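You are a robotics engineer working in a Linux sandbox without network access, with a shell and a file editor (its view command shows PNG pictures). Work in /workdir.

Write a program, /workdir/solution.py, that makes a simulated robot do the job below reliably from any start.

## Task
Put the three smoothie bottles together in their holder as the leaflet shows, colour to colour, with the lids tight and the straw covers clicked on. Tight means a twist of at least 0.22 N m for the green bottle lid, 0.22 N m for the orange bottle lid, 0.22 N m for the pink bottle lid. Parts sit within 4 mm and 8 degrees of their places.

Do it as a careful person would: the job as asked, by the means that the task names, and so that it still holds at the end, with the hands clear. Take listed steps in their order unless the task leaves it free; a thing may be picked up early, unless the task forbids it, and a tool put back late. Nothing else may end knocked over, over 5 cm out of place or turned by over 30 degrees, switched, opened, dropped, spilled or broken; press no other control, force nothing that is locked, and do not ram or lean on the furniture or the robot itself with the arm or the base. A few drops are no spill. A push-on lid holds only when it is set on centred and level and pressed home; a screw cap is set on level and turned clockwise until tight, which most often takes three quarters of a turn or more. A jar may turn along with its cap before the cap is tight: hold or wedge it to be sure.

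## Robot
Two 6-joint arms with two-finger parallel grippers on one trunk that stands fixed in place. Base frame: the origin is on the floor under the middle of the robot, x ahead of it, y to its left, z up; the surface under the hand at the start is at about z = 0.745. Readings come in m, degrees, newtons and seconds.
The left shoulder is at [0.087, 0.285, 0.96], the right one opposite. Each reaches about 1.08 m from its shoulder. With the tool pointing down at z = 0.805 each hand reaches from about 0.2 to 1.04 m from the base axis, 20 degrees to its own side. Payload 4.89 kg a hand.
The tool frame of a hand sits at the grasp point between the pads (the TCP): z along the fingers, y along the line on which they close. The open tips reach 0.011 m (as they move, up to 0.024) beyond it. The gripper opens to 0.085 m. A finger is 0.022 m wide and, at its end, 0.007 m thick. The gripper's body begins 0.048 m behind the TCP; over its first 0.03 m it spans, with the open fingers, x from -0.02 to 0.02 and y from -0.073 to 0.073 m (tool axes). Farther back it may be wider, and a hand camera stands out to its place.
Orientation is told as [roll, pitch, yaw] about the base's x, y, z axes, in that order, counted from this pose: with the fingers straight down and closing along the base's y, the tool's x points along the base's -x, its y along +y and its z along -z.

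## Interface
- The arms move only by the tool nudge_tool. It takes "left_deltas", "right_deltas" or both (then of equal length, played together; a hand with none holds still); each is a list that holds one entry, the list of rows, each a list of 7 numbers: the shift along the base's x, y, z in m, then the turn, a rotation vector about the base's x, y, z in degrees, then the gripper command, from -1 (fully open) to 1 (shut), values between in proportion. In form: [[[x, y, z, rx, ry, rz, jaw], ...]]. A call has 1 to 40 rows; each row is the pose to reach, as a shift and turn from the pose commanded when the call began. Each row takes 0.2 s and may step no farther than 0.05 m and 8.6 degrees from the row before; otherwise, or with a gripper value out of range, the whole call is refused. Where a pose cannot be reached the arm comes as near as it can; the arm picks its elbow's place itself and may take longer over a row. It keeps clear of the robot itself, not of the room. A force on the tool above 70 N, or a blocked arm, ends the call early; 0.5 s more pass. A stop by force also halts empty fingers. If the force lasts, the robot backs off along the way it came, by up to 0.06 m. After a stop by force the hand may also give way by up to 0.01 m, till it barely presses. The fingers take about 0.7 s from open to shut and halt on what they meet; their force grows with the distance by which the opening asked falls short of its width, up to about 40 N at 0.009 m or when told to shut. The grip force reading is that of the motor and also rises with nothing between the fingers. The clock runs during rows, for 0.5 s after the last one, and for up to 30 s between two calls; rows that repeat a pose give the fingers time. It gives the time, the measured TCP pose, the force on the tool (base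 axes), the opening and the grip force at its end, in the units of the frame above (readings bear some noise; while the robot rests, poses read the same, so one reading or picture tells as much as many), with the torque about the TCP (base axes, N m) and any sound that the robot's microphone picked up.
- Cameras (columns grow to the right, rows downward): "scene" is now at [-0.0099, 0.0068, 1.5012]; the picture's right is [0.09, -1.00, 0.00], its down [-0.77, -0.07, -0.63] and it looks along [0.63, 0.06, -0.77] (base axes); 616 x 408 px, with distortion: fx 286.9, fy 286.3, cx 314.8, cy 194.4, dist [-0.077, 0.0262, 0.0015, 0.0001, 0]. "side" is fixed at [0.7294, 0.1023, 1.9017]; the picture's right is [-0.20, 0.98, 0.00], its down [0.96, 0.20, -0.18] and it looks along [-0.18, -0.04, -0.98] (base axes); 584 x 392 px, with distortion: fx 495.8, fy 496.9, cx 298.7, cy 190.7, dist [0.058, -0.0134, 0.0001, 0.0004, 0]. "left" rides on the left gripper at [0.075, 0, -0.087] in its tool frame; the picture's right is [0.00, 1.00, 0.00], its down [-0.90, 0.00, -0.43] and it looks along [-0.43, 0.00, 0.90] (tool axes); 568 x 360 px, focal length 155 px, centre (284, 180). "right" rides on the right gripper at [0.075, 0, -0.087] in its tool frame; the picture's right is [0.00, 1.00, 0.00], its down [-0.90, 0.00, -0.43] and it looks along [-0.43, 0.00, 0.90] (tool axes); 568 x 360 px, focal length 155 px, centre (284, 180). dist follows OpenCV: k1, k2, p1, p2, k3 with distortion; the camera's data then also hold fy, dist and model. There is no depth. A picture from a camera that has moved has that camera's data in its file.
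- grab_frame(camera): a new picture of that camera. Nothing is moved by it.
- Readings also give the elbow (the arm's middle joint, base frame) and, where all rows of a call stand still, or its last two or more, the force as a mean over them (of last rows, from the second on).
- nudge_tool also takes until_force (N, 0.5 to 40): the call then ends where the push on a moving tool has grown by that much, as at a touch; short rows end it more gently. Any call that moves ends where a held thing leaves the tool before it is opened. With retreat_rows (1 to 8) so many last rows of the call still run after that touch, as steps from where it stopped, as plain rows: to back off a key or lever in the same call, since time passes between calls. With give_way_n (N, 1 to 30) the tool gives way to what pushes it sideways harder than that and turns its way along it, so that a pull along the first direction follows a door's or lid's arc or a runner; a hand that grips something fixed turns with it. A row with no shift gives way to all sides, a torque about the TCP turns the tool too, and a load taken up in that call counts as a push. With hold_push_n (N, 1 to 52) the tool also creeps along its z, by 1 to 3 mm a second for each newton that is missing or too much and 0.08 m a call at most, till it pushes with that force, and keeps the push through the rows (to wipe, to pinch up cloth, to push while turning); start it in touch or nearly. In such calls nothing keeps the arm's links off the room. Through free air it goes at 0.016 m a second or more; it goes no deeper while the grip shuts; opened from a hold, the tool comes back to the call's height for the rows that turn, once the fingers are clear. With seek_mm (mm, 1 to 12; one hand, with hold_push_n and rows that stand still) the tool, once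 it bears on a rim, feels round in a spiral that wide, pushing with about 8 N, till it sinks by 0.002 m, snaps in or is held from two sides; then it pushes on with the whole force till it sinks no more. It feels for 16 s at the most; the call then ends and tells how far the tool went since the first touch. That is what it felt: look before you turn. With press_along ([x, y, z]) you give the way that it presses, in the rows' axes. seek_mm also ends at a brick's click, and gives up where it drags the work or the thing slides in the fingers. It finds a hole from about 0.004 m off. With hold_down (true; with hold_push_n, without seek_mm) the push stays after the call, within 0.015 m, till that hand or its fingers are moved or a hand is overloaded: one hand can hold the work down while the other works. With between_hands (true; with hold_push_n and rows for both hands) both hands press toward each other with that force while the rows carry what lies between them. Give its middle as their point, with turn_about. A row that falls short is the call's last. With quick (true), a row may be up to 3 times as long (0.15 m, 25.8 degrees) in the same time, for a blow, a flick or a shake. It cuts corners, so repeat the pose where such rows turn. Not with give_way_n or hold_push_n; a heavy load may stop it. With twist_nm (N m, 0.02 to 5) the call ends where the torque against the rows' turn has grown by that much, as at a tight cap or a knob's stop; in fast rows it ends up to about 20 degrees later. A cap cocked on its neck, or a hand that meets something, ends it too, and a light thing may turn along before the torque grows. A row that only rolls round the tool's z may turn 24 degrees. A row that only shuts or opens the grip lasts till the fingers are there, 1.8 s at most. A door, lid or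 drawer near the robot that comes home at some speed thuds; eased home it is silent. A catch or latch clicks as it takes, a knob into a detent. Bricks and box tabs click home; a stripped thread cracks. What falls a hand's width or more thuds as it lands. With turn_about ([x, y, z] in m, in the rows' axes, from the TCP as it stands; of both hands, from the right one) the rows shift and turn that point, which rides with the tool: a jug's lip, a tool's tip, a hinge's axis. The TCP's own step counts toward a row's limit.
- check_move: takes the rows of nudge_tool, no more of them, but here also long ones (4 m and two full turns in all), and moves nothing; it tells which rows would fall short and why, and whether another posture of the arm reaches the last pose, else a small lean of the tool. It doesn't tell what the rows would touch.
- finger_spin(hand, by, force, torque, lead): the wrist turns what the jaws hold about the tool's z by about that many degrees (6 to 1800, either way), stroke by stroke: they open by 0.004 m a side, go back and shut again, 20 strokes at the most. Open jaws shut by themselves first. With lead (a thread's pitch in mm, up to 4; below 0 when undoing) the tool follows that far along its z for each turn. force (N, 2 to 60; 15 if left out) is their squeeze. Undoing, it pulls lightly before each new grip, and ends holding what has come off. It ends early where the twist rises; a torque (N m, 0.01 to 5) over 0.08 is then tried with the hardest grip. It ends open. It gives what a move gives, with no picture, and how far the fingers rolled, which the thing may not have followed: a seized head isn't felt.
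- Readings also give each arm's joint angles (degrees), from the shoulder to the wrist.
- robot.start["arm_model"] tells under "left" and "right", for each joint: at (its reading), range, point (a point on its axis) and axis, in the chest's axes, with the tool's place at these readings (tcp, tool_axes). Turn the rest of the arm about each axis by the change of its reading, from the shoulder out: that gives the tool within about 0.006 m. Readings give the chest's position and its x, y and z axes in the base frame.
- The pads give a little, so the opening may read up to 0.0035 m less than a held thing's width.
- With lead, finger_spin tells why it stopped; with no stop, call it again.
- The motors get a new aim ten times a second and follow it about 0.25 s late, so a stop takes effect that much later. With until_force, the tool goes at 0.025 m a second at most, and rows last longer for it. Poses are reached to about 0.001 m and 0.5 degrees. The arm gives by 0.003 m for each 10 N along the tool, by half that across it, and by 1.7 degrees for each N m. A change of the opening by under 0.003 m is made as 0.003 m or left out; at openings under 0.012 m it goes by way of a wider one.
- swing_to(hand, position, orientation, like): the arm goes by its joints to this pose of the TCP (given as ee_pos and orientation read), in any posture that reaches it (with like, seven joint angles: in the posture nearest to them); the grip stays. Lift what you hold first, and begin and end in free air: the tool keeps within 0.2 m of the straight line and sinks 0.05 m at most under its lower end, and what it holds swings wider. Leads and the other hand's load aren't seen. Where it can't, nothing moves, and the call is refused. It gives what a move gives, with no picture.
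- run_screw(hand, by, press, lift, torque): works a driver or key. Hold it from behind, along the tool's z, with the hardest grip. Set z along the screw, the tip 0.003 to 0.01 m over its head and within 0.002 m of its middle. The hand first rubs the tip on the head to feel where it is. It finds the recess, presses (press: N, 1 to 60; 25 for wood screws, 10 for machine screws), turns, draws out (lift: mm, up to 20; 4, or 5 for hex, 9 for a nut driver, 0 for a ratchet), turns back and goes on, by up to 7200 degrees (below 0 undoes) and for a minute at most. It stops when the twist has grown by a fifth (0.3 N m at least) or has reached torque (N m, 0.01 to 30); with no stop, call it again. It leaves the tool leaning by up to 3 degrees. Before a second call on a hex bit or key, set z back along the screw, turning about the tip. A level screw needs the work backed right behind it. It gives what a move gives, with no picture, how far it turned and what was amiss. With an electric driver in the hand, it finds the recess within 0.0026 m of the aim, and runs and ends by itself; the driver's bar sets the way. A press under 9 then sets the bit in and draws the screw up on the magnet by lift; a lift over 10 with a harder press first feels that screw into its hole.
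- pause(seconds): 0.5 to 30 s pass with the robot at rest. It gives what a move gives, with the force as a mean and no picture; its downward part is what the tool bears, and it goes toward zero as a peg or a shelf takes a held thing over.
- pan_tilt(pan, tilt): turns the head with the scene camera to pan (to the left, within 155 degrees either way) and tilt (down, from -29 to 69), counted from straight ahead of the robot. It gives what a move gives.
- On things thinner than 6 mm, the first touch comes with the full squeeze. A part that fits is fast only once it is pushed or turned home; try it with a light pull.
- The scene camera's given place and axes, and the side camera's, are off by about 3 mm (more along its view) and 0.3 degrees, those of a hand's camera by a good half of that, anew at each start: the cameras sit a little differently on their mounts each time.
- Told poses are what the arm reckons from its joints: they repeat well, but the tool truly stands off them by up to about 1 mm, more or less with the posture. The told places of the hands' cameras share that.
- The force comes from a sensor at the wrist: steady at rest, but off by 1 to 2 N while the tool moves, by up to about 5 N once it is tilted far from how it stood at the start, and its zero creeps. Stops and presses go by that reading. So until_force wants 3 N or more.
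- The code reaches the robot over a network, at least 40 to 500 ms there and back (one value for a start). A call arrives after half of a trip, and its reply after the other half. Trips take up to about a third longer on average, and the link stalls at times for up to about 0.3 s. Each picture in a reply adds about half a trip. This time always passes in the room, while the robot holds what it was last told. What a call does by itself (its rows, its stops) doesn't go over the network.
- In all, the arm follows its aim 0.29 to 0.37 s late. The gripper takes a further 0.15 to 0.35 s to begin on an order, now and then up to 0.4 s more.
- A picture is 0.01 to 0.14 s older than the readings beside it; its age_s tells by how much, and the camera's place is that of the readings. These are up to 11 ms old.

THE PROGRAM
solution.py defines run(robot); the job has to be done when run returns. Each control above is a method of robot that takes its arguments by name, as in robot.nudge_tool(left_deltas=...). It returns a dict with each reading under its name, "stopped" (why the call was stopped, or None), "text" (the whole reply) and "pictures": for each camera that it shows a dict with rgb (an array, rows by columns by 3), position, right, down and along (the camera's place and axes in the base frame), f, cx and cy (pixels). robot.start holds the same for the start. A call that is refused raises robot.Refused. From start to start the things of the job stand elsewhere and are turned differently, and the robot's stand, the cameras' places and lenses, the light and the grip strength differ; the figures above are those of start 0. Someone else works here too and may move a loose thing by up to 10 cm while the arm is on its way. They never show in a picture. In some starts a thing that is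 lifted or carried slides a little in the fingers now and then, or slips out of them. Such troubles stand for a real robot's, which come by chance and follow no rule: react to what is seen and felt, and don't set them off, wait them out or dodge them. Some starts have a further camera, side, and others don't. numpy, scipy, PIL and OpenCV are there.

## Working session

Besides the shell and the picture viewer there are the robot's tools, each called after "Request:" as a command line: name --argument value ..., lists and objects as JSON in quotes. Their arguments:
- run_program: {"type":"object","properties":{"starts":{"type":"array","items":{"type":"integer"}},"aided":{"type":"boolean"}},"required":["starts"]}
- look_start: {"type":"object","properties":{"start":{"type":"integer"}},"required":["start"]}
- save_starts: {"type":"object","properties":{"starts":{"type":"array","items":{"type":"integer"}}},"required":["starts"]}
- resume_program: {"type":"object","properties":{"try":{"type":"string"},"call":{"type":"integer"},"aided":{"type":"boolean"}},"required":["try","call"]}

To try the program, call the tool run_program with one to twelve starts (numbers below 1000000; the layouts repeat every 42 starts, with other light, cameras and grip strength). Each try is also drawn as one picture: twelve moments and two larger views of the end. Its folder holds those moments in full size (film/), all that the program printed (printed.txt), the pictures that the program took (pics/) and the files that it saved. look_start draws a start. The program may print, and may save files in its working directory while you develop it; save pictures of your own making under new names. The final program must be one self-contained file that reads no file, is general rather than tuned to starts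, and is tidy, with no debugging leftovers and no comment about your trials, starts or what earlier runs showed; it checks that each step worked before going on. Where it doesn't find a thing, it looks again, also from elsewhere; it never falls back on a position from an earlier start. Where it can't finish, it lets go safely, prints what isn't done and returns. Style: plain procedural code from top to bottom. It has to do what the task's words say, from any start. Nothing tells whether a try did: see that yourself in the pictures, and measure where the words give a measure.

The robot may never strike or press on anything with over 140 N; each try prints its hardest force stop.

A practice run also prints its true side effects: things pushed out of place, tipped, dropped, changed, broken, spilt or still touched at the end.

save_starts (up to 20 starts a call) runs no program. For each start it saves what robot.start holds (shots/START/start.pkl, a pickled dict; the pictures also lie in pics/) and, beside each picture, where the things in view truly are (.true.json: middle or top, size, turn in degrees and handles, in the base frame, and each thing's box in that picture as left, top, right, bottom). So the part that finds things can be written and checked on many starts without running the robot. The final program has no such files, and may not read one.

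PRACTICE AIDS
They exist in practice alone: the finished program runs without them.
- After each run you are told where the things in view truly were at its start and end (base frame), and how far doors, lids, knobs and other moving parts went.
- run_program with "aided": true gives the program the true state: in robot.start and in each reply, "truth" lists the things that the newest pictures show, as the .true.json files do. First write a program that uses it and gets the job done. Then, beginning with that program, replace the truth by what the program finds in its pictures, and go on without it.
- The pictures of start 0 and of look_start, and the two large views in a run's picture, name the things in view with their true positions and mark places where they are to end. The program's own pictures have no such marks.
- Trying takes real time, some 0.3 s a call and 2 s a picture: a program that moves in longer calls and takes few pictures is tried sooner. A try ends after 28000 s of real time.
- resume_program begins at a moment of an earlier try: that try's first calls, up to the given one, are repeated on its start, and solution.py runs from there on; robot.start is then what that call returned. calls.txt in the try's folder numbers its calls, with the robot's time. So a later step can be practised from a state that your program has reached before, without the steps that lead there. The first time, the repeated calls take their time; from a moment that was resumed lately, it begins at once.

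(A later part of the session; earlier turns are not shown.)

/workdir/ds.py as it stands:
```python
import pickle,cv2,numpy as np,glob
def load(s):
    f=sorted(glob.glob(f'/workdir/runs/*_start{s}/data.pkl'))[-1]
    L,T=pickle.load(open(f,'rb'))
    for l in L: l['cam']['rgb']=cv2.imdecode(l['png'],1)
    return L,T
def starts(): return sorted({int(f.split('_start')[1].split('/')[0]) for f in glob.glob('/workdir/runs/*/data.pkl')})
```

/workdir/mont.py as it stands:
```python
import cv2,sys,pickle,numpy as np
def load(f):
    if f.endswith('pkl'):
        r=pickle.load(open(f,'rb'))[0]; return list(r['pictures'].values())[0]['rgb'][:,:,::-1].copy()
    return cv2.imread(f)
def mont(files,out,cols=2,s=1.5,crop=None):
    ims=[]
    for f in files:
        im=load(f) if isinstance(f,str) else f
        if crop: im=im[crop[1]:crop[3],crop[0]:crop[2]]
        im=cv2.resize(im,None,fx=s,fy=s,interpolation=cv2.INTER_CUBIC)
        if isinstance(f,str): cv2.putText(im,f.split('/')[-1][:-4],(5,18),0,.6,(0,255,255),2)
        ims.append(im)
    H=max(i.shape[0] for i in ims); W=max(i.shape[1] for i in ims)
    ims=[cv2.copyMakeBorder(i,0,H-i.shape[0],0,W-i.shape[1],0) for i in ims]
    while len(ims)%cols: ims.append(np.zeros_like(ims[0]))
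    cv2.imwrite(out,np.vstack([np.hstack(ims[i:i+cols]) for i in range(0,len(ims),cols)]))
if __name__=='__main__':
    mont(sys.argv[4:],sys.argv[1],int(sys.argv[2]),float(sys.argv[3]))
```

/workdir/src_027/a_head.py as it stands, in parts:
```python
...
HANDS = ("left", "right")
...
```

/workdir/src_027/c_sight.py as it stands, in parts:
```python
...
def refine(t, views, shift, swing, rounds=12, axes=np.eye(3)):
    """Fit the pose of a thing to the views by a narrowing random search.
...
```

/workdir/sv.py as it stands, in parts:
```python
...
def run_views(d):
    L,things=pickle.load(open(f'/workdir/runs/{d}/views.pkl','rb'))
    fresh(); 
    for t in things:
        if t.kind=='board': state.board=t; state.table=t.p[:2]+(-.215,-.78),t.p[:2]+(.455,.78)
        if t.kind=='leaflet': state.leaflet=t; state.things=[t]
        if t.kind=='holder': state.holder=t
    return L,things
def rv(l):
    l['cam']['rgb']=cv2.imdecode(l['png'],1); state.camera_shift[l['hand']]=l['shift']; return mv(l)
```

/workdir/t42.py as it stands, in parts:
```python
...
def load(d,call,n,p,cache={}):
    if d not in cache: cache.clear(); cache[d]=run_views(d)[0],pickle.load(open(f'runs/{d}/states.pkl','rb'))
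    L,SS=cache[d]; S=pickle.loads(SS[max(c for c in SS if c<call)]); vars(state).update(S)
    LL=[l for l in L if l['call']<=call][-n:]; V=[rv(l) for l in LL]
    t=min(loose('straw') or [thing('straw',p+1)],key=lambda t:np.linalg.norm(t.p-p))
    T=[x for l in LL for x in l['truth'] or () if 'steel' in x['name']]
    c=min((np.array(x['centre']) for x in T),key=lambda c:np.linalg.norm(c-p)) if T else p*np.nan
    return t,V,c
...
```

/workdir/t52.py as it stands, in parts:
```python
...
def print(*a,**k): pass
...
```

```bash
cd /workdir && cat t7.py; python t46.py 2>&1 | tail -3; cat t46.py; grep "studied\|calibrated" runs/026_start146/log.txt | head -12 | cut -c1-120
```

```text
# t7.py run call0 call1 : montage of views with truth
from sv import *
import sys
from mont import mont
L,things=run_views(sys.argv[1]); a,b=map(int,sys.argv[2:4]); key=sys.argv[4] if len(sys.argv)>4 else None
ims=[]
for l in L:
    if a<=l['call']<=b:
        v=rv(l); im=v.rgb[:,:,::-1].copy()
        if l['load'] is not None:
            t=l['load']; p,R=l['pose']; im=draw(v,[moved(t,p+R@t.p,R@t.R)])
        cv2.putText(im,f"{l['call']} {l['tag'][-2]}",(5,15),0,.5,(255,255,255),1); ims.append(im)
        if key and l['truth']:
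            p,R=l['pose']
            print(l['call'],l['tag'][-2],[(np.round(t['centre'],3).tolist(),t['tilt'],(R.T@(t['centre']-p)*1000).round(0).tolist() if l['load'] is not None else '') for t in l['truth'] if key in t['name']])
mont(ims,'v/a.png',3,.85)
    L,things=run_views(sys.argv[1]); a,b=map(int,sys.argv[2:4])
                       ~~~~~~~~^^^
IndexError: list index out of range
from sv import *
import sys
L,things=run_views(sys.argv[1]); a,b=map(int,sys.argv[2:4])
last={}
for l in L:
    if a<=l['call']<=b and l['truth']:
        ch=[]
        for i,t in enumerate(l['truth']):
            n=t['name']; c=np.array(t['centre'] if 'centre' in t else t.get('top'))
            if 'steel' in n or 'insert' in n: continue
            if n in last and np.linalg.norm(c-last[n][0])>.002: ch.append((n[:22],last[n][1],((c-last[n][0])*1000).round().tolist()))
            last[n]=c,l['call']
        print(l['call'],l['hand'],l['pose'][0].round(3),ch)
print(list(last))
  24   68.2 calibrated right [1.  1.4 0. ] [0.4608 0.0206 0.807 ]
  29   83.7 calibrated left [-0.4 -0.8 -0. ] [0.4611 0.0196 0.807 ]
  37  103.2 studied bottle green left 4 [0.3734 0.1747 0.8258] 0 0.41 dz 0.0
  64  151.6 studied bottle orange left 4 [0.5773 0.3006 0.8252] 0 0.47 dz 0.0
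  89  196.4 studied bottle pink left 4 [0.7501 0.3571 0.7725] 90 0.48 dz 5.7
 109  238.0 studied bottle pink left 4 [0.6444 0.4576 0.8138] 0 0.45 dz 0.0
 134  288.3 studied strainer None left 4 [0.4278 0.3453 0.7788] 0 0.67 dz 0.0
 159  332.1 studied strainer None left 4 [0.3476 0.3852 0.7785] 0 0.65 dz 0.0
 185  377.1 studied strainer None left 4 [0.5041 0.4302 0.7645] 80 0.5 dz 5.9
 195  393.4 studied strainer None left 4 [0.504  0.4304 0.7644] 80 0.48 dz 5.8
 215  432.2 studied strainer None left 4 [0.5053 0.4374 0.7669] 0 0.64 dz 0.0
 241  482.3 studied lid green right 4 [ 0.3506 -0.3125  0.775 ] 0 0.8 dz -4.0
```

```bash
cd /workdir && python t46.py runs/027_start159 55 215 | cut -c1-220 | awk '/\(/ || NR<3' ; python t7.py runs/027_start159 58 130 "green smoothie" | cut -c1-150 | head -30
```

```text
Traceback (most recent call last):
  File "/workdir/t46.py", line 3, in <module>
    L,things=run_views(sys.argv[1]); a,b=map(int,sys.argv[2:4])
             ~~~~~~~~~^^^^^^^^^^^^^
  File "/workdir/sv.py", line 28, in run_views
    L,things=pickle.load(open(f'/workdir/runs/{d}/views.pkl','rb'))
                         ~~~~^^^^^^^^^^^^^^^^^^^^^^^^^^^^^^^^^^^^^
FileNotFoundError: [Errno 2] No such file or directory: '/workdir/runs/runs/027_start159/views.pkl'
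Traceback (most recent call last):
  File "/workdir/t7.py", line 5, in <module>
    L,things=run_views(sys.argv[1]); a,b=map(int,sys.argv[2:4]); key=sys.argv[4] if len(sys.argv)>4 else None
             ~~~~~~~~~^^^^^^^^^^^^^
  File "/workdir/sv.py", line 28, in run_views
    L,things=pickle.load(open(f'/workdir/runs/{d}/views.pkl','rb'))
                         ~~~~^^^^^^^^^^^^^^^^^^^^^^^^^^^^^^^^^^^^^
FileNotFoundError: [Errno 2] No such file or directory: '/workdir/runs/runs/027_start159/views.pkl'
```

View /workdir/v/a.png

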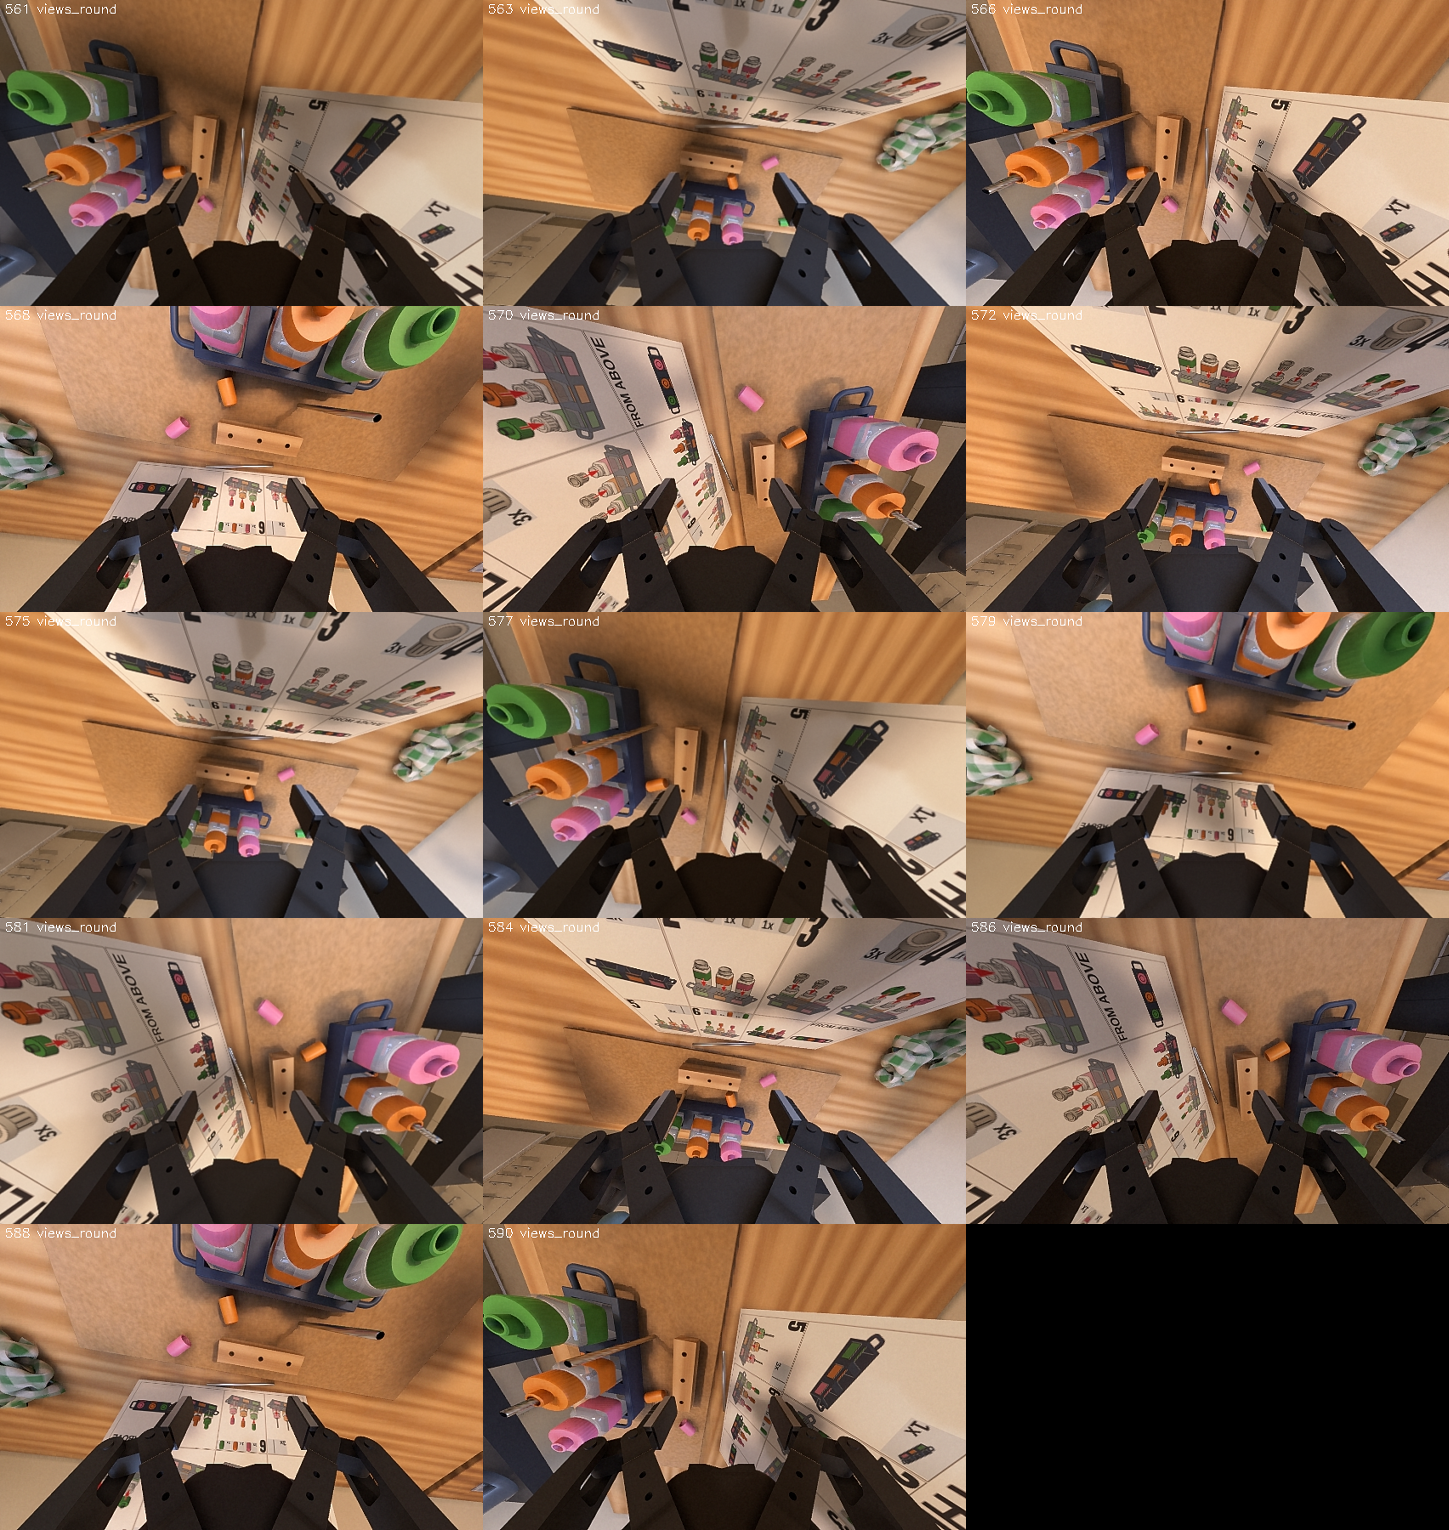

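```bash
cd /workdir && cat sv.py; python t46.py 027_start159 55 215 | cut -c1-220 | awk '/\(/ || NR<3' ; python t7.py 027_start159 60 98 "green smoothie" | cut -c1-150 | head -30
```

```text
# offline access to the solution's functions
import os; os.environ['OMP_NUM_THREADS']='1'; os.environ['OPENBLAS_NUM_THREADS']='1'
from ds import *
import time
for n in ('a_head','b_arm','c_sight'): exec(compile(open(f'/workdir/src/{n}.py').read(),n,'exec'))
cv2.setNumThreads(1)
def fresh(T=None):
    state.camera_shift={h:np.zeros(3) for h in HANDS}; state.table=(.4,-.6),(.9,.6); state.looks={}; state.wood={h:np.array([.35,.45]) for h in HANDS}; state.things=[]
    if T:
        H=np.mean([t['centre'] for t in T if 'steel' in t['name']],0)-[.145,0,0]; state.table=(H[0]-.15,H[1]-.8),(H[0]+.55,H[1]+.8); state.board=thing('board',at_height(H,.751)+[.045,0,0]); state.things=[thing('leaflet',t['centre'],turn(UP,t['yaw']+90)) for t in T if 'leaflet' in t['name']]; return at_height(H,.782)
def mv(l):
    v=make_view(l['hand'],l['cam'],l['pose'],l['opening']); v.rgb=l['cam']['rgb']; return v
def kind_of(n): return 'cover' if 'cover' in n else 'lid' if 'lid' in n else 'bottle' if 'smoothie' in n else 'strainer' if 'insert' in n else 'straw' if 'steel' in n else None
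def draw(v,things,im=None,s=1):
    im=cv2.resize(v.rgb[:,:,::-1],None,fx=s,fy=s,interpolation=cv2.INTER_CUBIC) if im is None else im
    for t in things:
        m=looks(t.kind,t.colour)
        for pts,f in zip(m.points,m.facings):
            P=pts@t.R.T+t.p
            if f.any() and (t.R@f)@(v.p-P.mean(0))<0: continue
            q=((project(v,P)+.5)*s-.5)*16
            cv2.polylines(im,[cv2.convexHull(q.astype(np.int32))],True,(255,255,0),1,cv2.LINE_AA,4)
    return im
def crop(v,things,p,r=.05,size=200):
    c=project(v,p); k=size/(2*r*v.f/np.linalg.norm(p-v.p)); im=draw(v,things,s=k)
    return cv2.getRectSubPix(im,(size,size),tuple(map(float,(c+.5)*k)))
def run_views(d):
    L,things=pickle.load(open(f'/workdir/runs/{d}/views.pkl','rb'))
    fresh(); 
    for t in things:
        if t.kind=='board': state.board=t; state.table=t.p[:2]+(-.215,-.78),t.p[:2]+(.455,.78)
        if t.kind=='leaflet': state.leaflet=t; state.things=[t]
        if t.kind=='holder': state.holder=t
    return L,things
def rv(l):
    l['cam']['rgb']=cv2.imdecode(l['png'],1); state.camera_shift[l['hand']]=l['shift']; return mv(l)
55 left [0.66  0.087 0.932] []
57 left [0.66  0.136 0.932] []
72 left [0.558 0.331 1.099] [('green smoothie bottle', 65, [-126.0, 219.0, 230.0])]
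74 left [0.73  0.331 1.1  ] [('green smoothie bottle', 72, [171.0, 0.0, 0.0])]
76 left [0.729 0.051 1.1  ] [('green smoothie bottle', 74, [0.0, -280.0, 0.0])]
78 left [0.559 0.051 1.1  ] [('green smoothie bottle', 76, [-170.0, 0.0, 0.0])]
81 right [ 0.559 -0.389  1.099] [('green smoothie bottle', 78, [-139.0, 469.0, 0.0])]
90 left [0.568 0.045 0.959] [('green smoothie bottle', 87, [149.0, -475.0, -141.0])]
92 left [0.55  0.046 0.959] [('green smoothie bottle', 90, [-18.0, 1.0, 0.0])]
94 left [0.551 0.064 0.959] [('green smoothie bottle', 92, [1.0, 18.0, 0.0])]
96 left [0.569 0.064 0.959] [('green smoothie bottle', 94, [18.0, 0.0, 0.0])]
98 left [0.56  0.412 1.1  ] [('green smoothie bottle', 96, [-9.0, 348.0, 141.0])]
100 left [0.73  0.411 1.1  ] [('green smoothie bottle', 98, [170.0, -1.0, -1.0])]
102 left [0.729 0.131 1.1  ] [('green smoothie bottle', 100, [0.0, -280.0, 1.0])]
104 left [0.559 0.131 1.1  ] [('green smoothie bottle', 102, [-171.0, 0.0, -1.0])]
107 right [ 0.56  -0.469  1.1  ] [('green smoothie bottle', 104, [-139.0, 389.0, 1.0])]
116 left [0.57  0.064 0.959] [('green smoothie bottle', 113, [151.0, -456.0, -142.0])]
118 left [0.552 0.064 0.959] [('green smoothie bottle', 116, [-18.0, 0.0, 0.0])]
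120 left [0.552 0.046 0.959] [('green smoothie bottle', 118, [-1.0, -18.0, 0.0])]
122 left [0.57  0.045 0.96 ] [('green smoothie bottle', 120, [18.0, -1.0, 1.0])]
124 left [0.706 0.195 0.932] [('green smoothie bottle', 122, [135.0, 149.0, -28.0]), ('orange smoothie bottle', 122, [28.0, 35.0, 5.0])]
126 left [0.656 0.194 0.932] [('green smoothie bottle', 124, [-48.0, 0.0, 0.0]), ('orange smoothie bottle', 124, [-9.0, -18.0, -5.0])]
128 left [0.656 0.244 0.932] [('green smoothie bottle', 126, [-1.0, 50.0, 0.0]), ('orange smoothie bottle', 126, [16.0, 24.0, 0.0])]
130 left [0.706 0.244 0.932] [('green smoothie bottle', 128, [50.0, 0.0, 0.0]), ('orange smoothie bottle', 128, [50.0, 5.0, 3.0])]
132 left [0.559 0.331 1.1  ] [('green smoothie bottle', 130, [-146.0, 87.0, 168.0])]
134 left [0.73  0.332 1.1  ] [('green smoothie bottle', 132, [169.0, 1.0, -1.0])]
136 left [0.729 0.051 1.1  ] [('green smoothie bottle', 134, [0.0, -281.0, 1.0])]
138 left [0.559 0.051 1.1  ] [('green smoothie bottle', 136, [-170.0, 0.0, -1.0])]
141 right [ 0.559 -0.388  1.1  ] [('green smoothie bottle', 138, [-139.0, 469.0, 1.0])]
158 left [0.792 0.24  0.932] [('green smoothie bottle', 155, [372.0, -280.0, -169.0]), ('orange smoothie bottle', 155, [99.0, -34.0, -49.0])]
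160 left [0.743 0.24  0.933] [('green smoothie bottle', 158, [-49.0, 1.0, 1.0]), ('orange smoothie bottle', 158, [0.0, -2.0, -1.0])]
162 left [0.743 0.29  0.932] [('green smoothie bottle', 160, [0.0, 49.0, -1.0])]
164 left [0.792 0.289 0.931] [('green smoothie bottle', 162, [49.0, -1.0, 0.0])]
166 left [0.92  0.246 0.927] [('green smoothie bottle', 164, [127.0, -44.0, -5.0])]
168 left [0.868 0.287 0.927] [('green smoothie bottle', 166, [-51.0, 41.0, -1.0])]
170 left [0.808 0.232 0.926] [('green smoothie bottle', 168, [-60.0, -54.0, 0.0])]
172 left [0.832 0.151 0.977] [('green smoothie bottle', 170, [23.0, -80.0, 50.0])]
174 left [0.72  0.421 0.927] [('green smoothie bottle', 172, [-111.0, 269.0, -49.0])]
176 left [0.682 0.368 0.927] [('green smoothie bottle', 174, [-38.0, -53.0, 0.0])]
178 left [0.609 0.403 0.927] [('green smoothie bottle', 176, [-73.0, 35.0, 0.0])]
180 left [0.644 0.475 0.927] [('green smoothie bottle', 178, [35.0, 72.0, 0.0])]
182 left [0.56  0.411 1.1  ] [('green smoothie bottle', 180, [-85.0, -64.0, 172.0])]
184 left [0.73  0.411 1.1  ] [('green smoothie bottle', 182, [170.0, 0.0, 1.0])]
186 left [0.729 0.131 1.1  ] [('green smoothie bottle', 184, [0.0, -280.0, -1.0])]
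188 left [0.559 0.132 1.1  ] [('green smoothie bottle', 186, [-170.0, 0.0, 0.0])]
191 right [ 0.56  -0.468  1.1  ] [('green smoothie bottle', 188, [-139.0, 389.0, 1.0])]
209 left [0.56  0.331 1.1  ] [('green smoothie bottle', 205, [140.0, -189.0, -1.0])]
211 left [0.73  0.331 1.1  ] [('green smoothie bottle', 209, [170.0, 0.0, 0.0])]
213 left [0.73  0.051 1.1  ] [('green smoothie bottle', 211, [-1.0, -280.0, 0.0])]
215 left [0.559 0.051 1.1  ] [('green smoothie bottle', 213, [-170.0, 0.0, -1.0])]
61 grip [([0.684, 0.111, 0.819], 0, '')]
65 take [([0.684, 0.112, 0.819], 0, [1.0, -0.0, 22.0])]
72 look_from_above [([0.558, 0.331, 1.049], 0, '')]
74 look_from_above [([0.729, 0.331, 1.049], 1, '')]
76 look_from_above [([0.729, 0.051, 1.049], 1, '')]
78 look_from_above [([0.559, 0.051, 1.049], 0, '')]
81 look_from_above [([0.42, 0.52, 1.049], 0, '')]
83 look_from_above [([0.42, 0.52, 1.049], 0, '')]
85 look_from_above [([0.42, 0.52, 1.049], 0, '')]
87 look_from_above [([0.419, 0.52, 1.049], 0, '')]
90 views_round [([0.568, 0.045, 0.908], 0, '')]
92 views_round [([0.55, 0.046, 0.908], 0, '')]
94 views_round [([0.551, 0.064, 0.908], 0, '')]
96 views_round [([0.569, 0.064, 0.908], 0, '')]
98 look_from_above [([0.56, 0.412, 1.049], 0, '')]
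```

```bash
cd /workdir && sed -n 62,76p runs/027_start159/calls.txt | cut -c1-260; python - <<'E'
from sv import *
L,_=run_views('027_start159')
for l in L:
    if 60<l['call']<80 or 205<l['call']<330 and l['hand']=='left': 
        g=[t for t in l['truth'] if 'green smoothie' in t['name']]
        print(l['call'],l['hand'],l['opening'],[(l['pose'][1].T@(np.array(t['centre'])-l['pose'][0])*1000).round() for t in g],[ (t['tilt'],t['yaw']) for t in g])
E
```

```text
62 158.8 s nudge_tool
63 161.8 s nudge_tool
64 163.8 s nudge_tool
65 163.8 s grab_frame
66 165.3 s nudge_tool
67 167.5 s nudge_tool
68 172.1 s nudge_tool
69 174.0 s nudge_tool
70 175.0 s nudge_tool
71 179.2 s nudge_tool
72 179.3 s grab_frame
73 181.3 s nudge_tool
74 181.4 s grab_frame
75 183.9 s nudge_tool
76 183.9 s grab_frame
61 left 0.0851 [array([ 1.,  1., 71.])] [(0, -68.0)]
65 left 0.0547 [array([ 1., -0., 22.])] [(0, -68.0)]
72 left 0.0061 [array([ 0.,  1., 50.])] [(0, 10.0)]
74 left 0.0061 [array([ 0.,  0., 51.])] [(1, 10.0)]
76 left 0.0061 [array([ 0., -0., 51.])] [(1, 10.0)]
78 left 0.0061 [array([ 0.,  0., 51.])] [(0, 10.0)]
209 left 0.0077 [array([-0.,  0., 54.])] [(0, -137.0)]
211 left 0.0077 [array([-0., -0., 54.])] [(0, -137.0)]
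213 left 0.0077 [array([-0., -1., 54.])] [(0, -137.0)]
215 left 0.0077 [array([ 0., -0., 55.])] [(0, -137.0)]
235 left 0.0077 [array([-1., -0., 55.])] [(0, -67.0)]
237 left 0.0077 [array([-0.,  0., 55.])] [(0, -67.0)]
239 left 0.0077 [array([ 0., -0., 55.])] [(0, -67.0)]
241 left 0.0077 [array([ 0., -0., 55.])] [(0, -67.0)]
253 left 0.0077 [array([ 0.,  0., 55.])] [(0, 68.0)]
255 left 0.0077 [array([-1.,  0., 55.])] [(1, -22.0)]
257 left 0.0077 [array([-0.,  1., 55.])] [(0, -112.0)]
259 left 0.0077 [array([-0.,  0., 55.])] [(1, 158.0)]
262 left 0.0077 [array([-0., -0., 55.])] [(0, 3.0)]
264 left 0.0077 [array([-1., -0., 55.])] [(0, 3.0)]
266 left 0.0077 [array([-0., -0., 56.])] [(0, 3.0)]
268 left 0.0077 [array([-0.,  0., 55.])] [(0, 3.0)]
280 left 0.008 [array([-0., -0., 56.])] [(1, 67.0)]
282 left 0.008 [array([-0.,  0., 56.])] [(1, -23.0)]
284 left 0.008 [array([-1., -0., 55.])] [(1, -112.0)]
286 left 0.0083 [array([ 0.,  0., 56.])] [(1, 158.0)]
288 left 0.0102 [array([-0., -0., 56.])] [(0, -137.0)]
290 left 0.0109 [array([-1.,  0., 56.])] [(1, -137.0)]
292 left 0.0128 [array([-0., -1., 56.])] [(0, -138.0)]
294 left 0.0134 [array([-1., -1., 57.])] [(1, -137.0)]
306 left 0.0141 [array([-1., -0., 57.])] [(1, 158.0)]
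308 left 0.0141 [array([-1., -0., 58.])] [(1, -112.0)]
310 left 0.0141 [array([-1., -0., 57.])] [(1, -22.0)]
312 left 0.0144 [array([-1., -0., 57.])] [(1, 68.0)]
314 left 0.0144 [array([-1., -0., 58.])] [(1, -1.0)]
316 left 0.0144 [array([-1., -1., 58.])] [(1, -71.0)]
318 left 0.0144 [array([-1., -0., 58.])] [(1, -161.0)]
320 left 0.0144 [array([-2., -1., 58.])] [(1, 129.0)]
323 left 0.0147 [array([ 1., -3., 58.])] [(3, -68.0)]
325 left 0.0147 [array([ 1., -3., 57.])] [(3, -68.0)]
327 left 0.0147 [array([ 1., -4., 58.])] [(3, -68.0)]
329 left 0.0154 [array([ 1., -4., 57.])] [(3, -68.0)]
```

View /workdir/v/a.png

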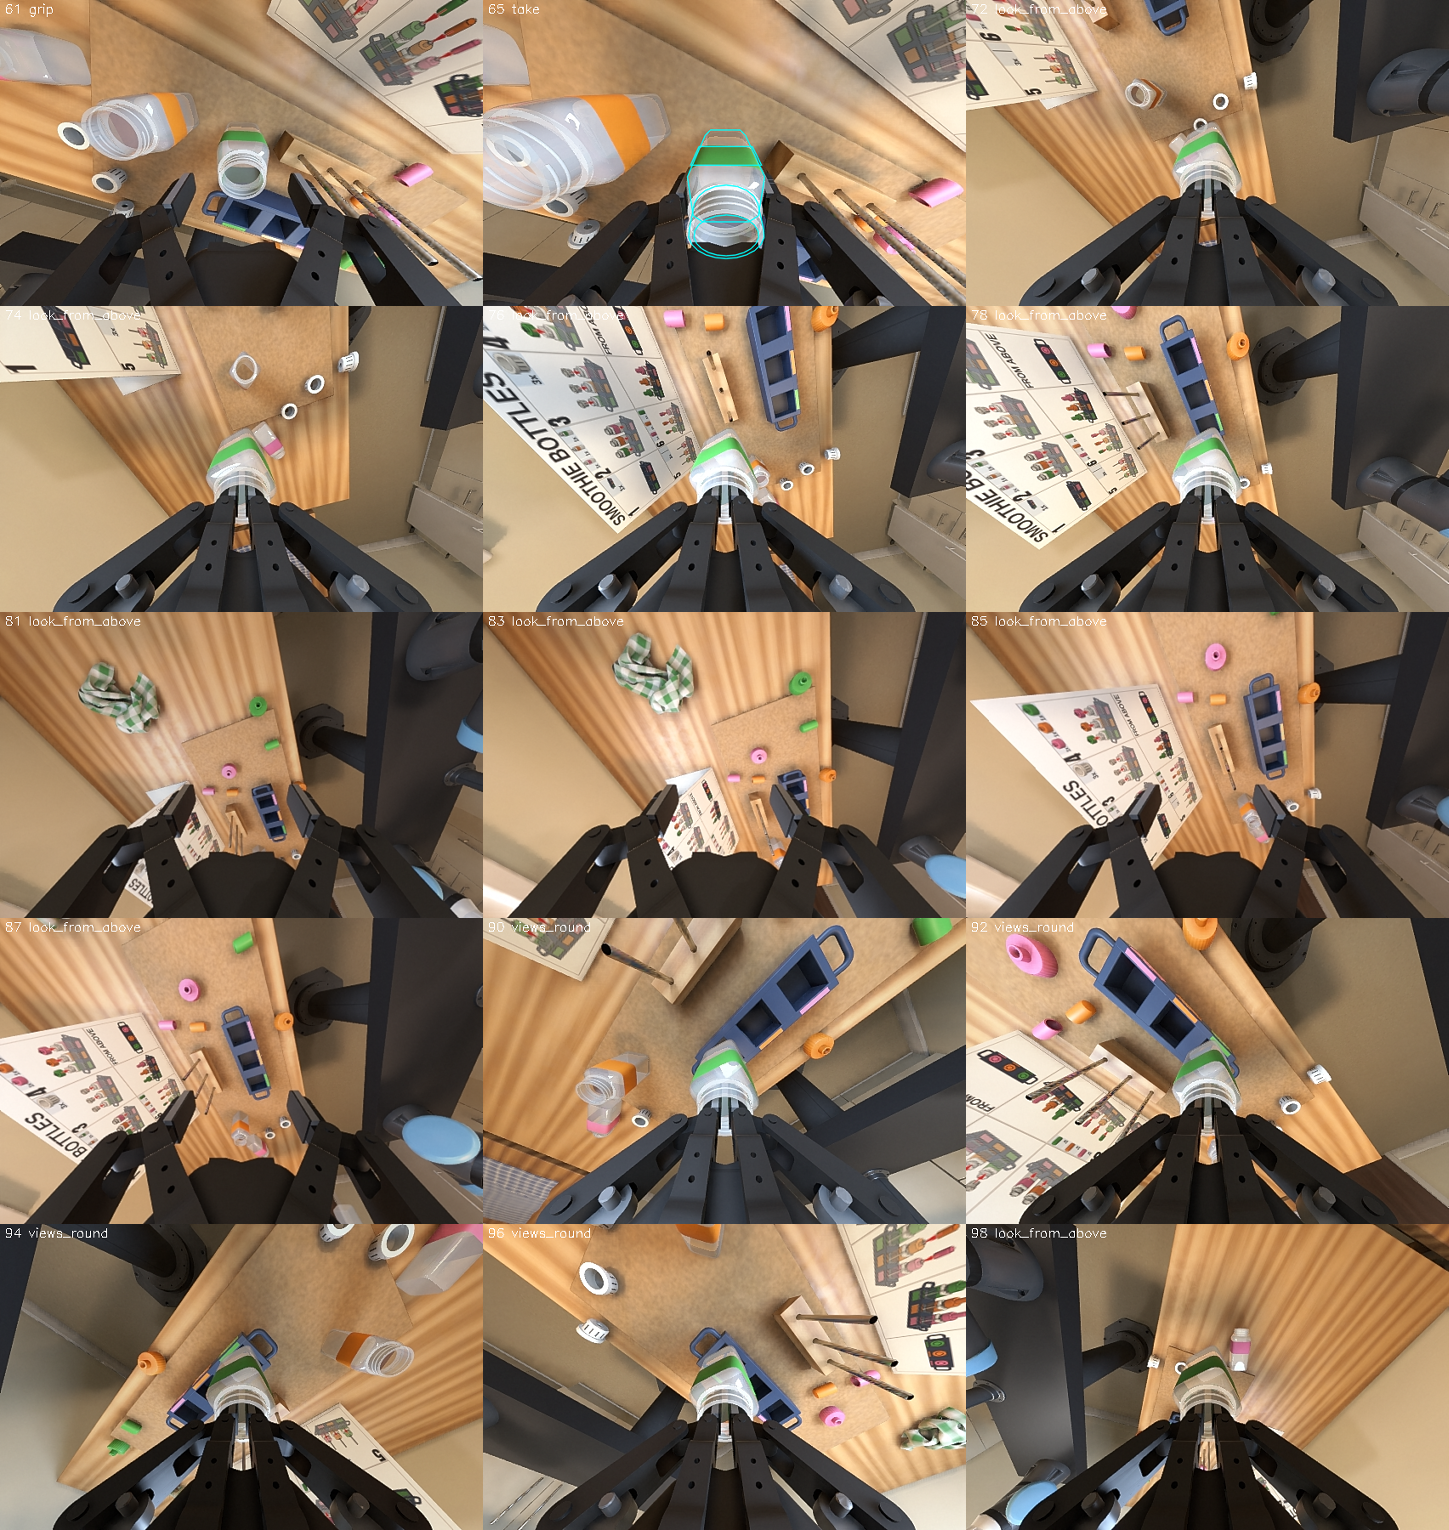

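```bash
cd /workdir && cat > t62.py <<'E'
from sv import *
import glob,sys
exec(open('src/d_look.py').read())
def note(*a): pass
res=[]
for d in sorted(glob.glob('runs/02[2-7]_start*'))[int(sys.argv[1])::2]:
    d=d[5:]
    try: L,things=run_views(d)
    except Exception as e: continue
    S=pickle.load(open(f'runs/{d}/states.pkl','rb')); 
    for hand in HANDS:
        C=[l for l in L if 'calibrate' in l['tag'] and l['hand']==hand][-2:]
        if len(C)<2: continue
        st=pickle.loads(S[min(k for k in S if k>=C[-1]['call'])])
        last=[l for l in L if l['hand']==hand][-1]['shift']
        mid=[l for l in L if l['hand']==hand and l['call']<400][-1]['shift']
        h=st['holder']; h.colour=('pocket',)*3
        zs=[]
        for l in C:
            l['shift']=st['camera_shift'][hand].copy()
            v=rv(l); f=refine(h,[v],(0.003,0.003,0.005),(0,0,1),14); zs.append((f.p[2]-h.p[2])*1000)
        print(d,hand,np.round(zs,1),round(np.mean(zs),1),'mid',round(mid[2]*1000,1),'final',round(last[2]*1000,1),flush=True)
E
(python t62.py 0 > v/c0.txt & python t62.py 1 > v/c1.txt; wait); cat v/c0.txt v/c1.txt | sort | awk '{print}' | sed -n 1,200p | awk 'NR%3==1' | head -50; cat v/c0.txt v/c1.txt | python -c "
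import sys,numpy as np
R=[(l.split()[0],l.split()[1],float(l.split()[-5]),float(l.split()[-3]),float(l.split()[-1])) for l in sys.stdin]
a=np.array([r[2:] for r in R]);print(len(a),a.mean(0),a.std(0));e=a[:,0]-a[:,2];print('err',e.mean(),e.std(),np.percentile(e,[1,5,50,95,99]))
for r in R:
    if abs(r[2])>4 or abs(r[2]-r[4]-e.mean())>2: print(r)
"
```

```text
022_start100 left [2.7 2.9] 2.8 mid 2.4 final 4.1
022_start101 right [3.8 3.7] 3.7 mid 2.0 final 3.0
022_start103 left [0.7 0.6] 0.7 mid -0.5 final -0.5
022_start104 right [1.1 0.3] 0.7 mid -1.2 final -0.2
022_start106 left [6.7 4.7] 5.7 mid 3.9 final 3.9
022_start107 right [0.9 1.2] 1.1 mid -0.7 final -0.0
022_start109 left [0.6 1.1] 0.8 mid -0.9 final -2.0
022_start110 right [6.1 4.1] 5.1 mid 3.0 final 4.1
023_start112 left [0.9 2.6] 1.8 mid 0.3 final 0.3
023_start113 right [2.9 2.9] 2.9 mid -0.0 final 1.2
023_start115 left [-1.4 -1.3] -1.4 mid -1.9 final -1.9
023_start116 right [0.9 0.5] 0.7 mid 0.0 final -1.0
023_start118 left [2.  3.3] 2.7 mid 2.8 final 1.7
023_start119 right [2.4 1.9] 2.1 mid 0.2 final 0.2
023_start121 left [ 0.1 -1.5] -0.7 mid 1.2 final -1.0
023_start122 right [ 0.8 -1.6] -0.4 mid -2.9 final -2.0
024_start124 left [0.1 1.6] 0.8 mid 0.5 final 0.5
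024_start125 right [0.1 1.6] 0.8 mid -1.4 final -0.0
024_start127 left [ 1.3 -0.1] 0.6 mid -0.6 final -1.1
024_start128 right [1.2 2.8] 2.0 mid 2.5 final 2.9
024_start130 left [-0.4 -1.9] -1.1 mid -0.8 final -0.8
024_start131 right [6.1 4.3] 5.2 mid 2.7 final 3.7
024_start133 left [4.7 3.2] 3.9 mid 4.1 final 4.1
024_start134 right [ 0.  -0.1] -0.0 mid -2.3 final -1.5
025_start128 left [2.1 1.4] 1.7 mid 1.9 final 1.1
025_start130 right [ 0.4 -1.3] -0.5 mid -1.1 final -0.4
025_start135 left [1.1 0.1] 0.6 mid -0.3 final -0.1
025_start136 right [4.1 3.2] 3.6 mid 1.5 final 2.5
025_start138 left [2.2 1.6] 1.9 mid 2.2 final 1.2
025_start139 right [-2.  -1.4] -1.7 mid -2.7 final -1.8
025_start141 left [0.6 2.3] 1.4 mid 2.9 final 2.9
025_start142 right [2.9 2.7] 2.8 mid -1.0 final 0.4
026_start136 left [0.4 0.9] 0.6 mid 0.9 final -0.0
026_start139 right [-0.4 -2.3] -1.3 mid -2.1 final -1.2
026_start144 left [-0.8 -1.3] -1.0 mid 1.1 final 0.4
026_start145 right [-2.  -1.1] -1.5 mid -3.3 final -2.2
026_start147 left [ 1.6 -0.8] 0.4 mid 1.3 final -0.1
026_start148 right [7.1 5.2] 6.2 mid 3.9 final 4.8
026_start150 left [ 0.2 -0.5] -0.2 mid -0.8 final -1.8
026_start151 right [6.  4.2] 5.1 mid 1.4 final 2.5
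027_start145 left [3.2 3.9] 3.5 mid 2.5 final 2.1
027_start146 right [-1.1 -2.4] -1.8 mid 3.0 final -2.9
027_start153 left [2.1 1.9] 2.0 mid 0.3 final 0.3
027_start154 right [3.8 2.7] 3.2 mid 1.4 final 2.6
027_start156 left [1.4 1. ] 1.2 mid 1.7 final 1.7
027_start157 right [1.  1.8] 1.4 mid -0.7 final -0.0
027_start159 left [2.7 3.1] 2.9 mid 1.2 final 1.2
027_start160 right [-1.7 -1.1] -1.4 mid -2.8 final -2.0
144 [1.88333333 0.76597222 1.04166667] [2.0922144  1.98225332 2.05001694]
err 0.8416666666666667 1.075 [-1.357 -0.9    0.8    2.585  3.257]
('022_start100', 'left', 2.8, 2.4, 4.1)
('022_start106', 'left', 5.7, 3.9, 3.9)
('022_start108', 'right', 4.5, 3.2, 4.2)
('022_start110', 'right', 5.1, 3.0, 4.1)
('023_start114', 'left', 4.1, 3.3, 2.0)
('023_start114', 'right', 4.6, 0.2, 1.4)
('025_start138', 'right', 4.9, 2.5, 3.5)
('025_start142', 'left', 5.8, 5.0, 5.0)
('026_start151', 'left', 1.0, -0.8, -2.3)
('026_start151', 'right', 5.1, 1.4, 2.5)
('027_start156', 'right', 4.4, 3.3, 5.7)
('027_start160', 'left', 4.8, 5.5, 4.5)
('022_start103', 'right', 4.3, 1.9, 3.1)
('022_start107', 'left', 5.6, 4.8, 4.8)
('023_start123', 'right', 4.8, 0.0, 4.4)
('024_start127', 'right', 4.7, 2.4, 5.3)
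('024_start131', 'right', 5.2, 2.7, 3.7)
('025_start141', 'left', 1.4, 2.9, 2.9)
('025_start143', 'left', 4.6, 4.3, 4.3)
('026_start139', 'left', 4.2, 3.1, 3.1)
('026_start144', 'left', -1.0, 1.1, 0.4)
('026_start146', 'left', 6.4, -0.0, 3.2)
('026_start148', 'right', 6.2, 3.9, 4.8)
('027_start146', 'left', 5.4, -0.0, -0.0)
('027_start155', 'right', 5.6, 2.2, 3.7)
```

```bash
cd /workdir && grep -h -A4 "left the tool" runs/02[2-7]*/log.txt runs/01[578]*/log.txt | grep -v "^--" | grep "SETBACK\|LOST\|set down" | cut -c1-110 | awk '{$1="";print}' | head -70
```

```text
 995.7 SETBACK advance cover orange the right arm was stopped on its way | stopped in row 20 (right hand)
 995.7 LOST cover [ 0.544 -0.229 0.821]
 1164.9 SETBACK advance cover orange the right arm was stopped on its way | stopped in row 20 (right hand)
 1164.9 LOST cover [0.536 0.03 0.957]
 1314.5 SETBACK advance cover orange the left arm was stopped on its way | stopped in row 11 (left hand):
 1314.5 LOST cover [ 0.566 -0.048 0.879]
 1176.2 SETBACK advance cover pink the right arm was stopped on its way | stopped in row 23 (right hand):
 1176.2 LOST cover [ 0.577 -0.181 0.804]
 1071.2 SETBACK advance cover orange the right arm was stopped on its way | stopped in row 20 (right hand)
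 1071.2 LOST cover [ 0.589 -0.016 0.957]
 539.6 SETBACK advance strainer orange the right arm was stopped on its way | stopped in row 7 (right han
 539.6 LOST strainer [ 0.645 -0.241 0.797]
 2112.9 SETBACK advance cover orange the right arm was stopped on its way | stopped in row 25 (right hand)
 2112.9 LOST cover [ 0.648 -0.235 0.852]
 608.4 SETBACK advance strainer green the left arm was stopped on its way | stopped in row 16 (left hand)
 608.4 LOST strainer [0.502 0.135 0.896]
 829.4 SETBACK advance strainer pink the left arm was stopped on its way | stopped in row 11 (left hand):
 829.4 LOST strainer [0.409 0.211 0.947]
 1701.5 SETBACK advance cover green the right arm was stopped on its way | stopped in row 1 (right hand):
 1701.5 LOST cover [ 0.376 -0.284 0.804]
 1926.9 SETBACK advance cover orange the right arm was stopped on its way | stopped in row 16 (right hand)
 1926.9 LOST cover [ 0.741 -0.318 0.801]
 1209.5 SETBACK advance lid orange the left arm was stopped on its way | stopped in row 20 (left hand): th
 1209.5 LOST straw [0.705 0.142 1.064]
 1501.0 SETBACK advance cover green the right arm was stopped on its way | stopped in row 1 (right hand):
 1501.0 LOST cover [ 0.526 -0.312 0.804]
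 1580.2 SETBACK advance cover green the right arm was stopped on its way | stopped in row 9 (right hand):
 1580.2 LOST cover [ 0.508 -0.335 0.799]
 1913.8 SETBACK advance cover pink the right arm was stopped on its way | stopped in row 12 (right hand):
 1913.8 LOST cover [ 0.668 -0.167 0.903]
 362.6 SETBACK advance bottle pink the left arm was stopped on its way | stopped in row 10 (left hand): t
 371.1 LOST bottle [0.647 0.229 0.807]
 970.1 SETBACK advance lid green the left arm was stopped on its way | stopped in row 14 (left hand): the
 975.2 LOST lid [0.707 0.149 0.772]
 612.1 SETBACK advance lid green the left arm was stopped on its way | stopped in row 5 (left hand): the
 624.8 LOST lid [0.557 0.039 0.766]
 1548.1 LOST cover [ 0.424 -0.27 0.804]
 287.7 SETBACK advance bottle pink the left arm was stopped on its way | stopped in row 12 (left hand): t
 287.7 LOST bottle [0.629 0.312 1.014]
 167.7 SETBACK advance bottle orange the left arm was stopped on its way | stopped in row 5 (left hand):
 167.7 LOST bottle [0.78 0.52 0.818]
 245.3 SETBACK advance bottle orange the left arm was stopped on its way | stopped in row 7 (left hand):
 245.3 LOST bottle [0.817 0.457 0.825]
 1020.3 SETBACK advance straw green the left arm was stopped on its way | stopped in row 16 (left hand): t
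 1020.3 LOST straw [0.634 0.187 0.902]
 1284.4 SETBACK advance straw orange the left hand was stopped while it rose | stopped in row 3 (left hand
 1284.4 LOST straw [0.686 0.182 0.83 ]
 1759.5 SETBACK advance cover pink the right arm was stopped on its way | stopped in row 15 (right hand):
 1759.5 LOST cover [ 0.764 -0.22 0.811]
 1327.7 SETBACK advance straw pink the right hand was stopped while it rose | stopped in row 3 (right hand
 1327.7 LOST straw [ 0.687 -0.02 0.829]
 1290.7 SETBACK advance cover orange the right arm was stopped on its way | stopped in row 10 (right hand)
 1290.7 LOST cover [0.516 0.001 0.89 ]
 1021.8 SETBACK advance straw green the left arm was stopped on its way | stopped in row 4 (left hand): th
 1021.8 LOST straw [0.487 0.17 1.029]
 154.0 SETBACK advance bottle orange the left hand was stopped while it rose | stopped in row 3 (left han
 160.8 set down 47.6
 506.0 SETBACK advance lid green the right arm was stopped on its way | stopped in row 7 (right hand): th
 506.0 LOST lid [ 0.723 -0.388 0.975]
 278.8 SETBACK advance strainer green the left arm was stopped on its way | stopped in row 9 (left hand):
 283.9 LOST strainer [0.636 0.2 0.784]
 896.6 SETBACK advance straw pink the right arm was stopped on its way | stopped in row 15 (right hand):
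 896.6 LOST straw [ 0.571 -0.043 0.903]
 1062.4 SETBACK advance straw pink the left hand was stopped while it rose | stopped in row 3 (left hand):
 1062.4 LOST straw [0.571 0.034 0.826]
 1188.9 SETBACK advance straw pink the left arm was stopped on its way | stopped in row 21 (left hand): th
 1188.9 LOST straw [0.576 0.059 1.029]
 1268.5 SETBACK advance straw pink the left hand was stopped while it rose | stopped in row 3 (left hand):
 1268.5 LOST straw [0.597 0.064 0.83 ]
 1492.3 SETBACK advance cover green the right arm was stopped on its way | stopped in row 12 (right hand):
```

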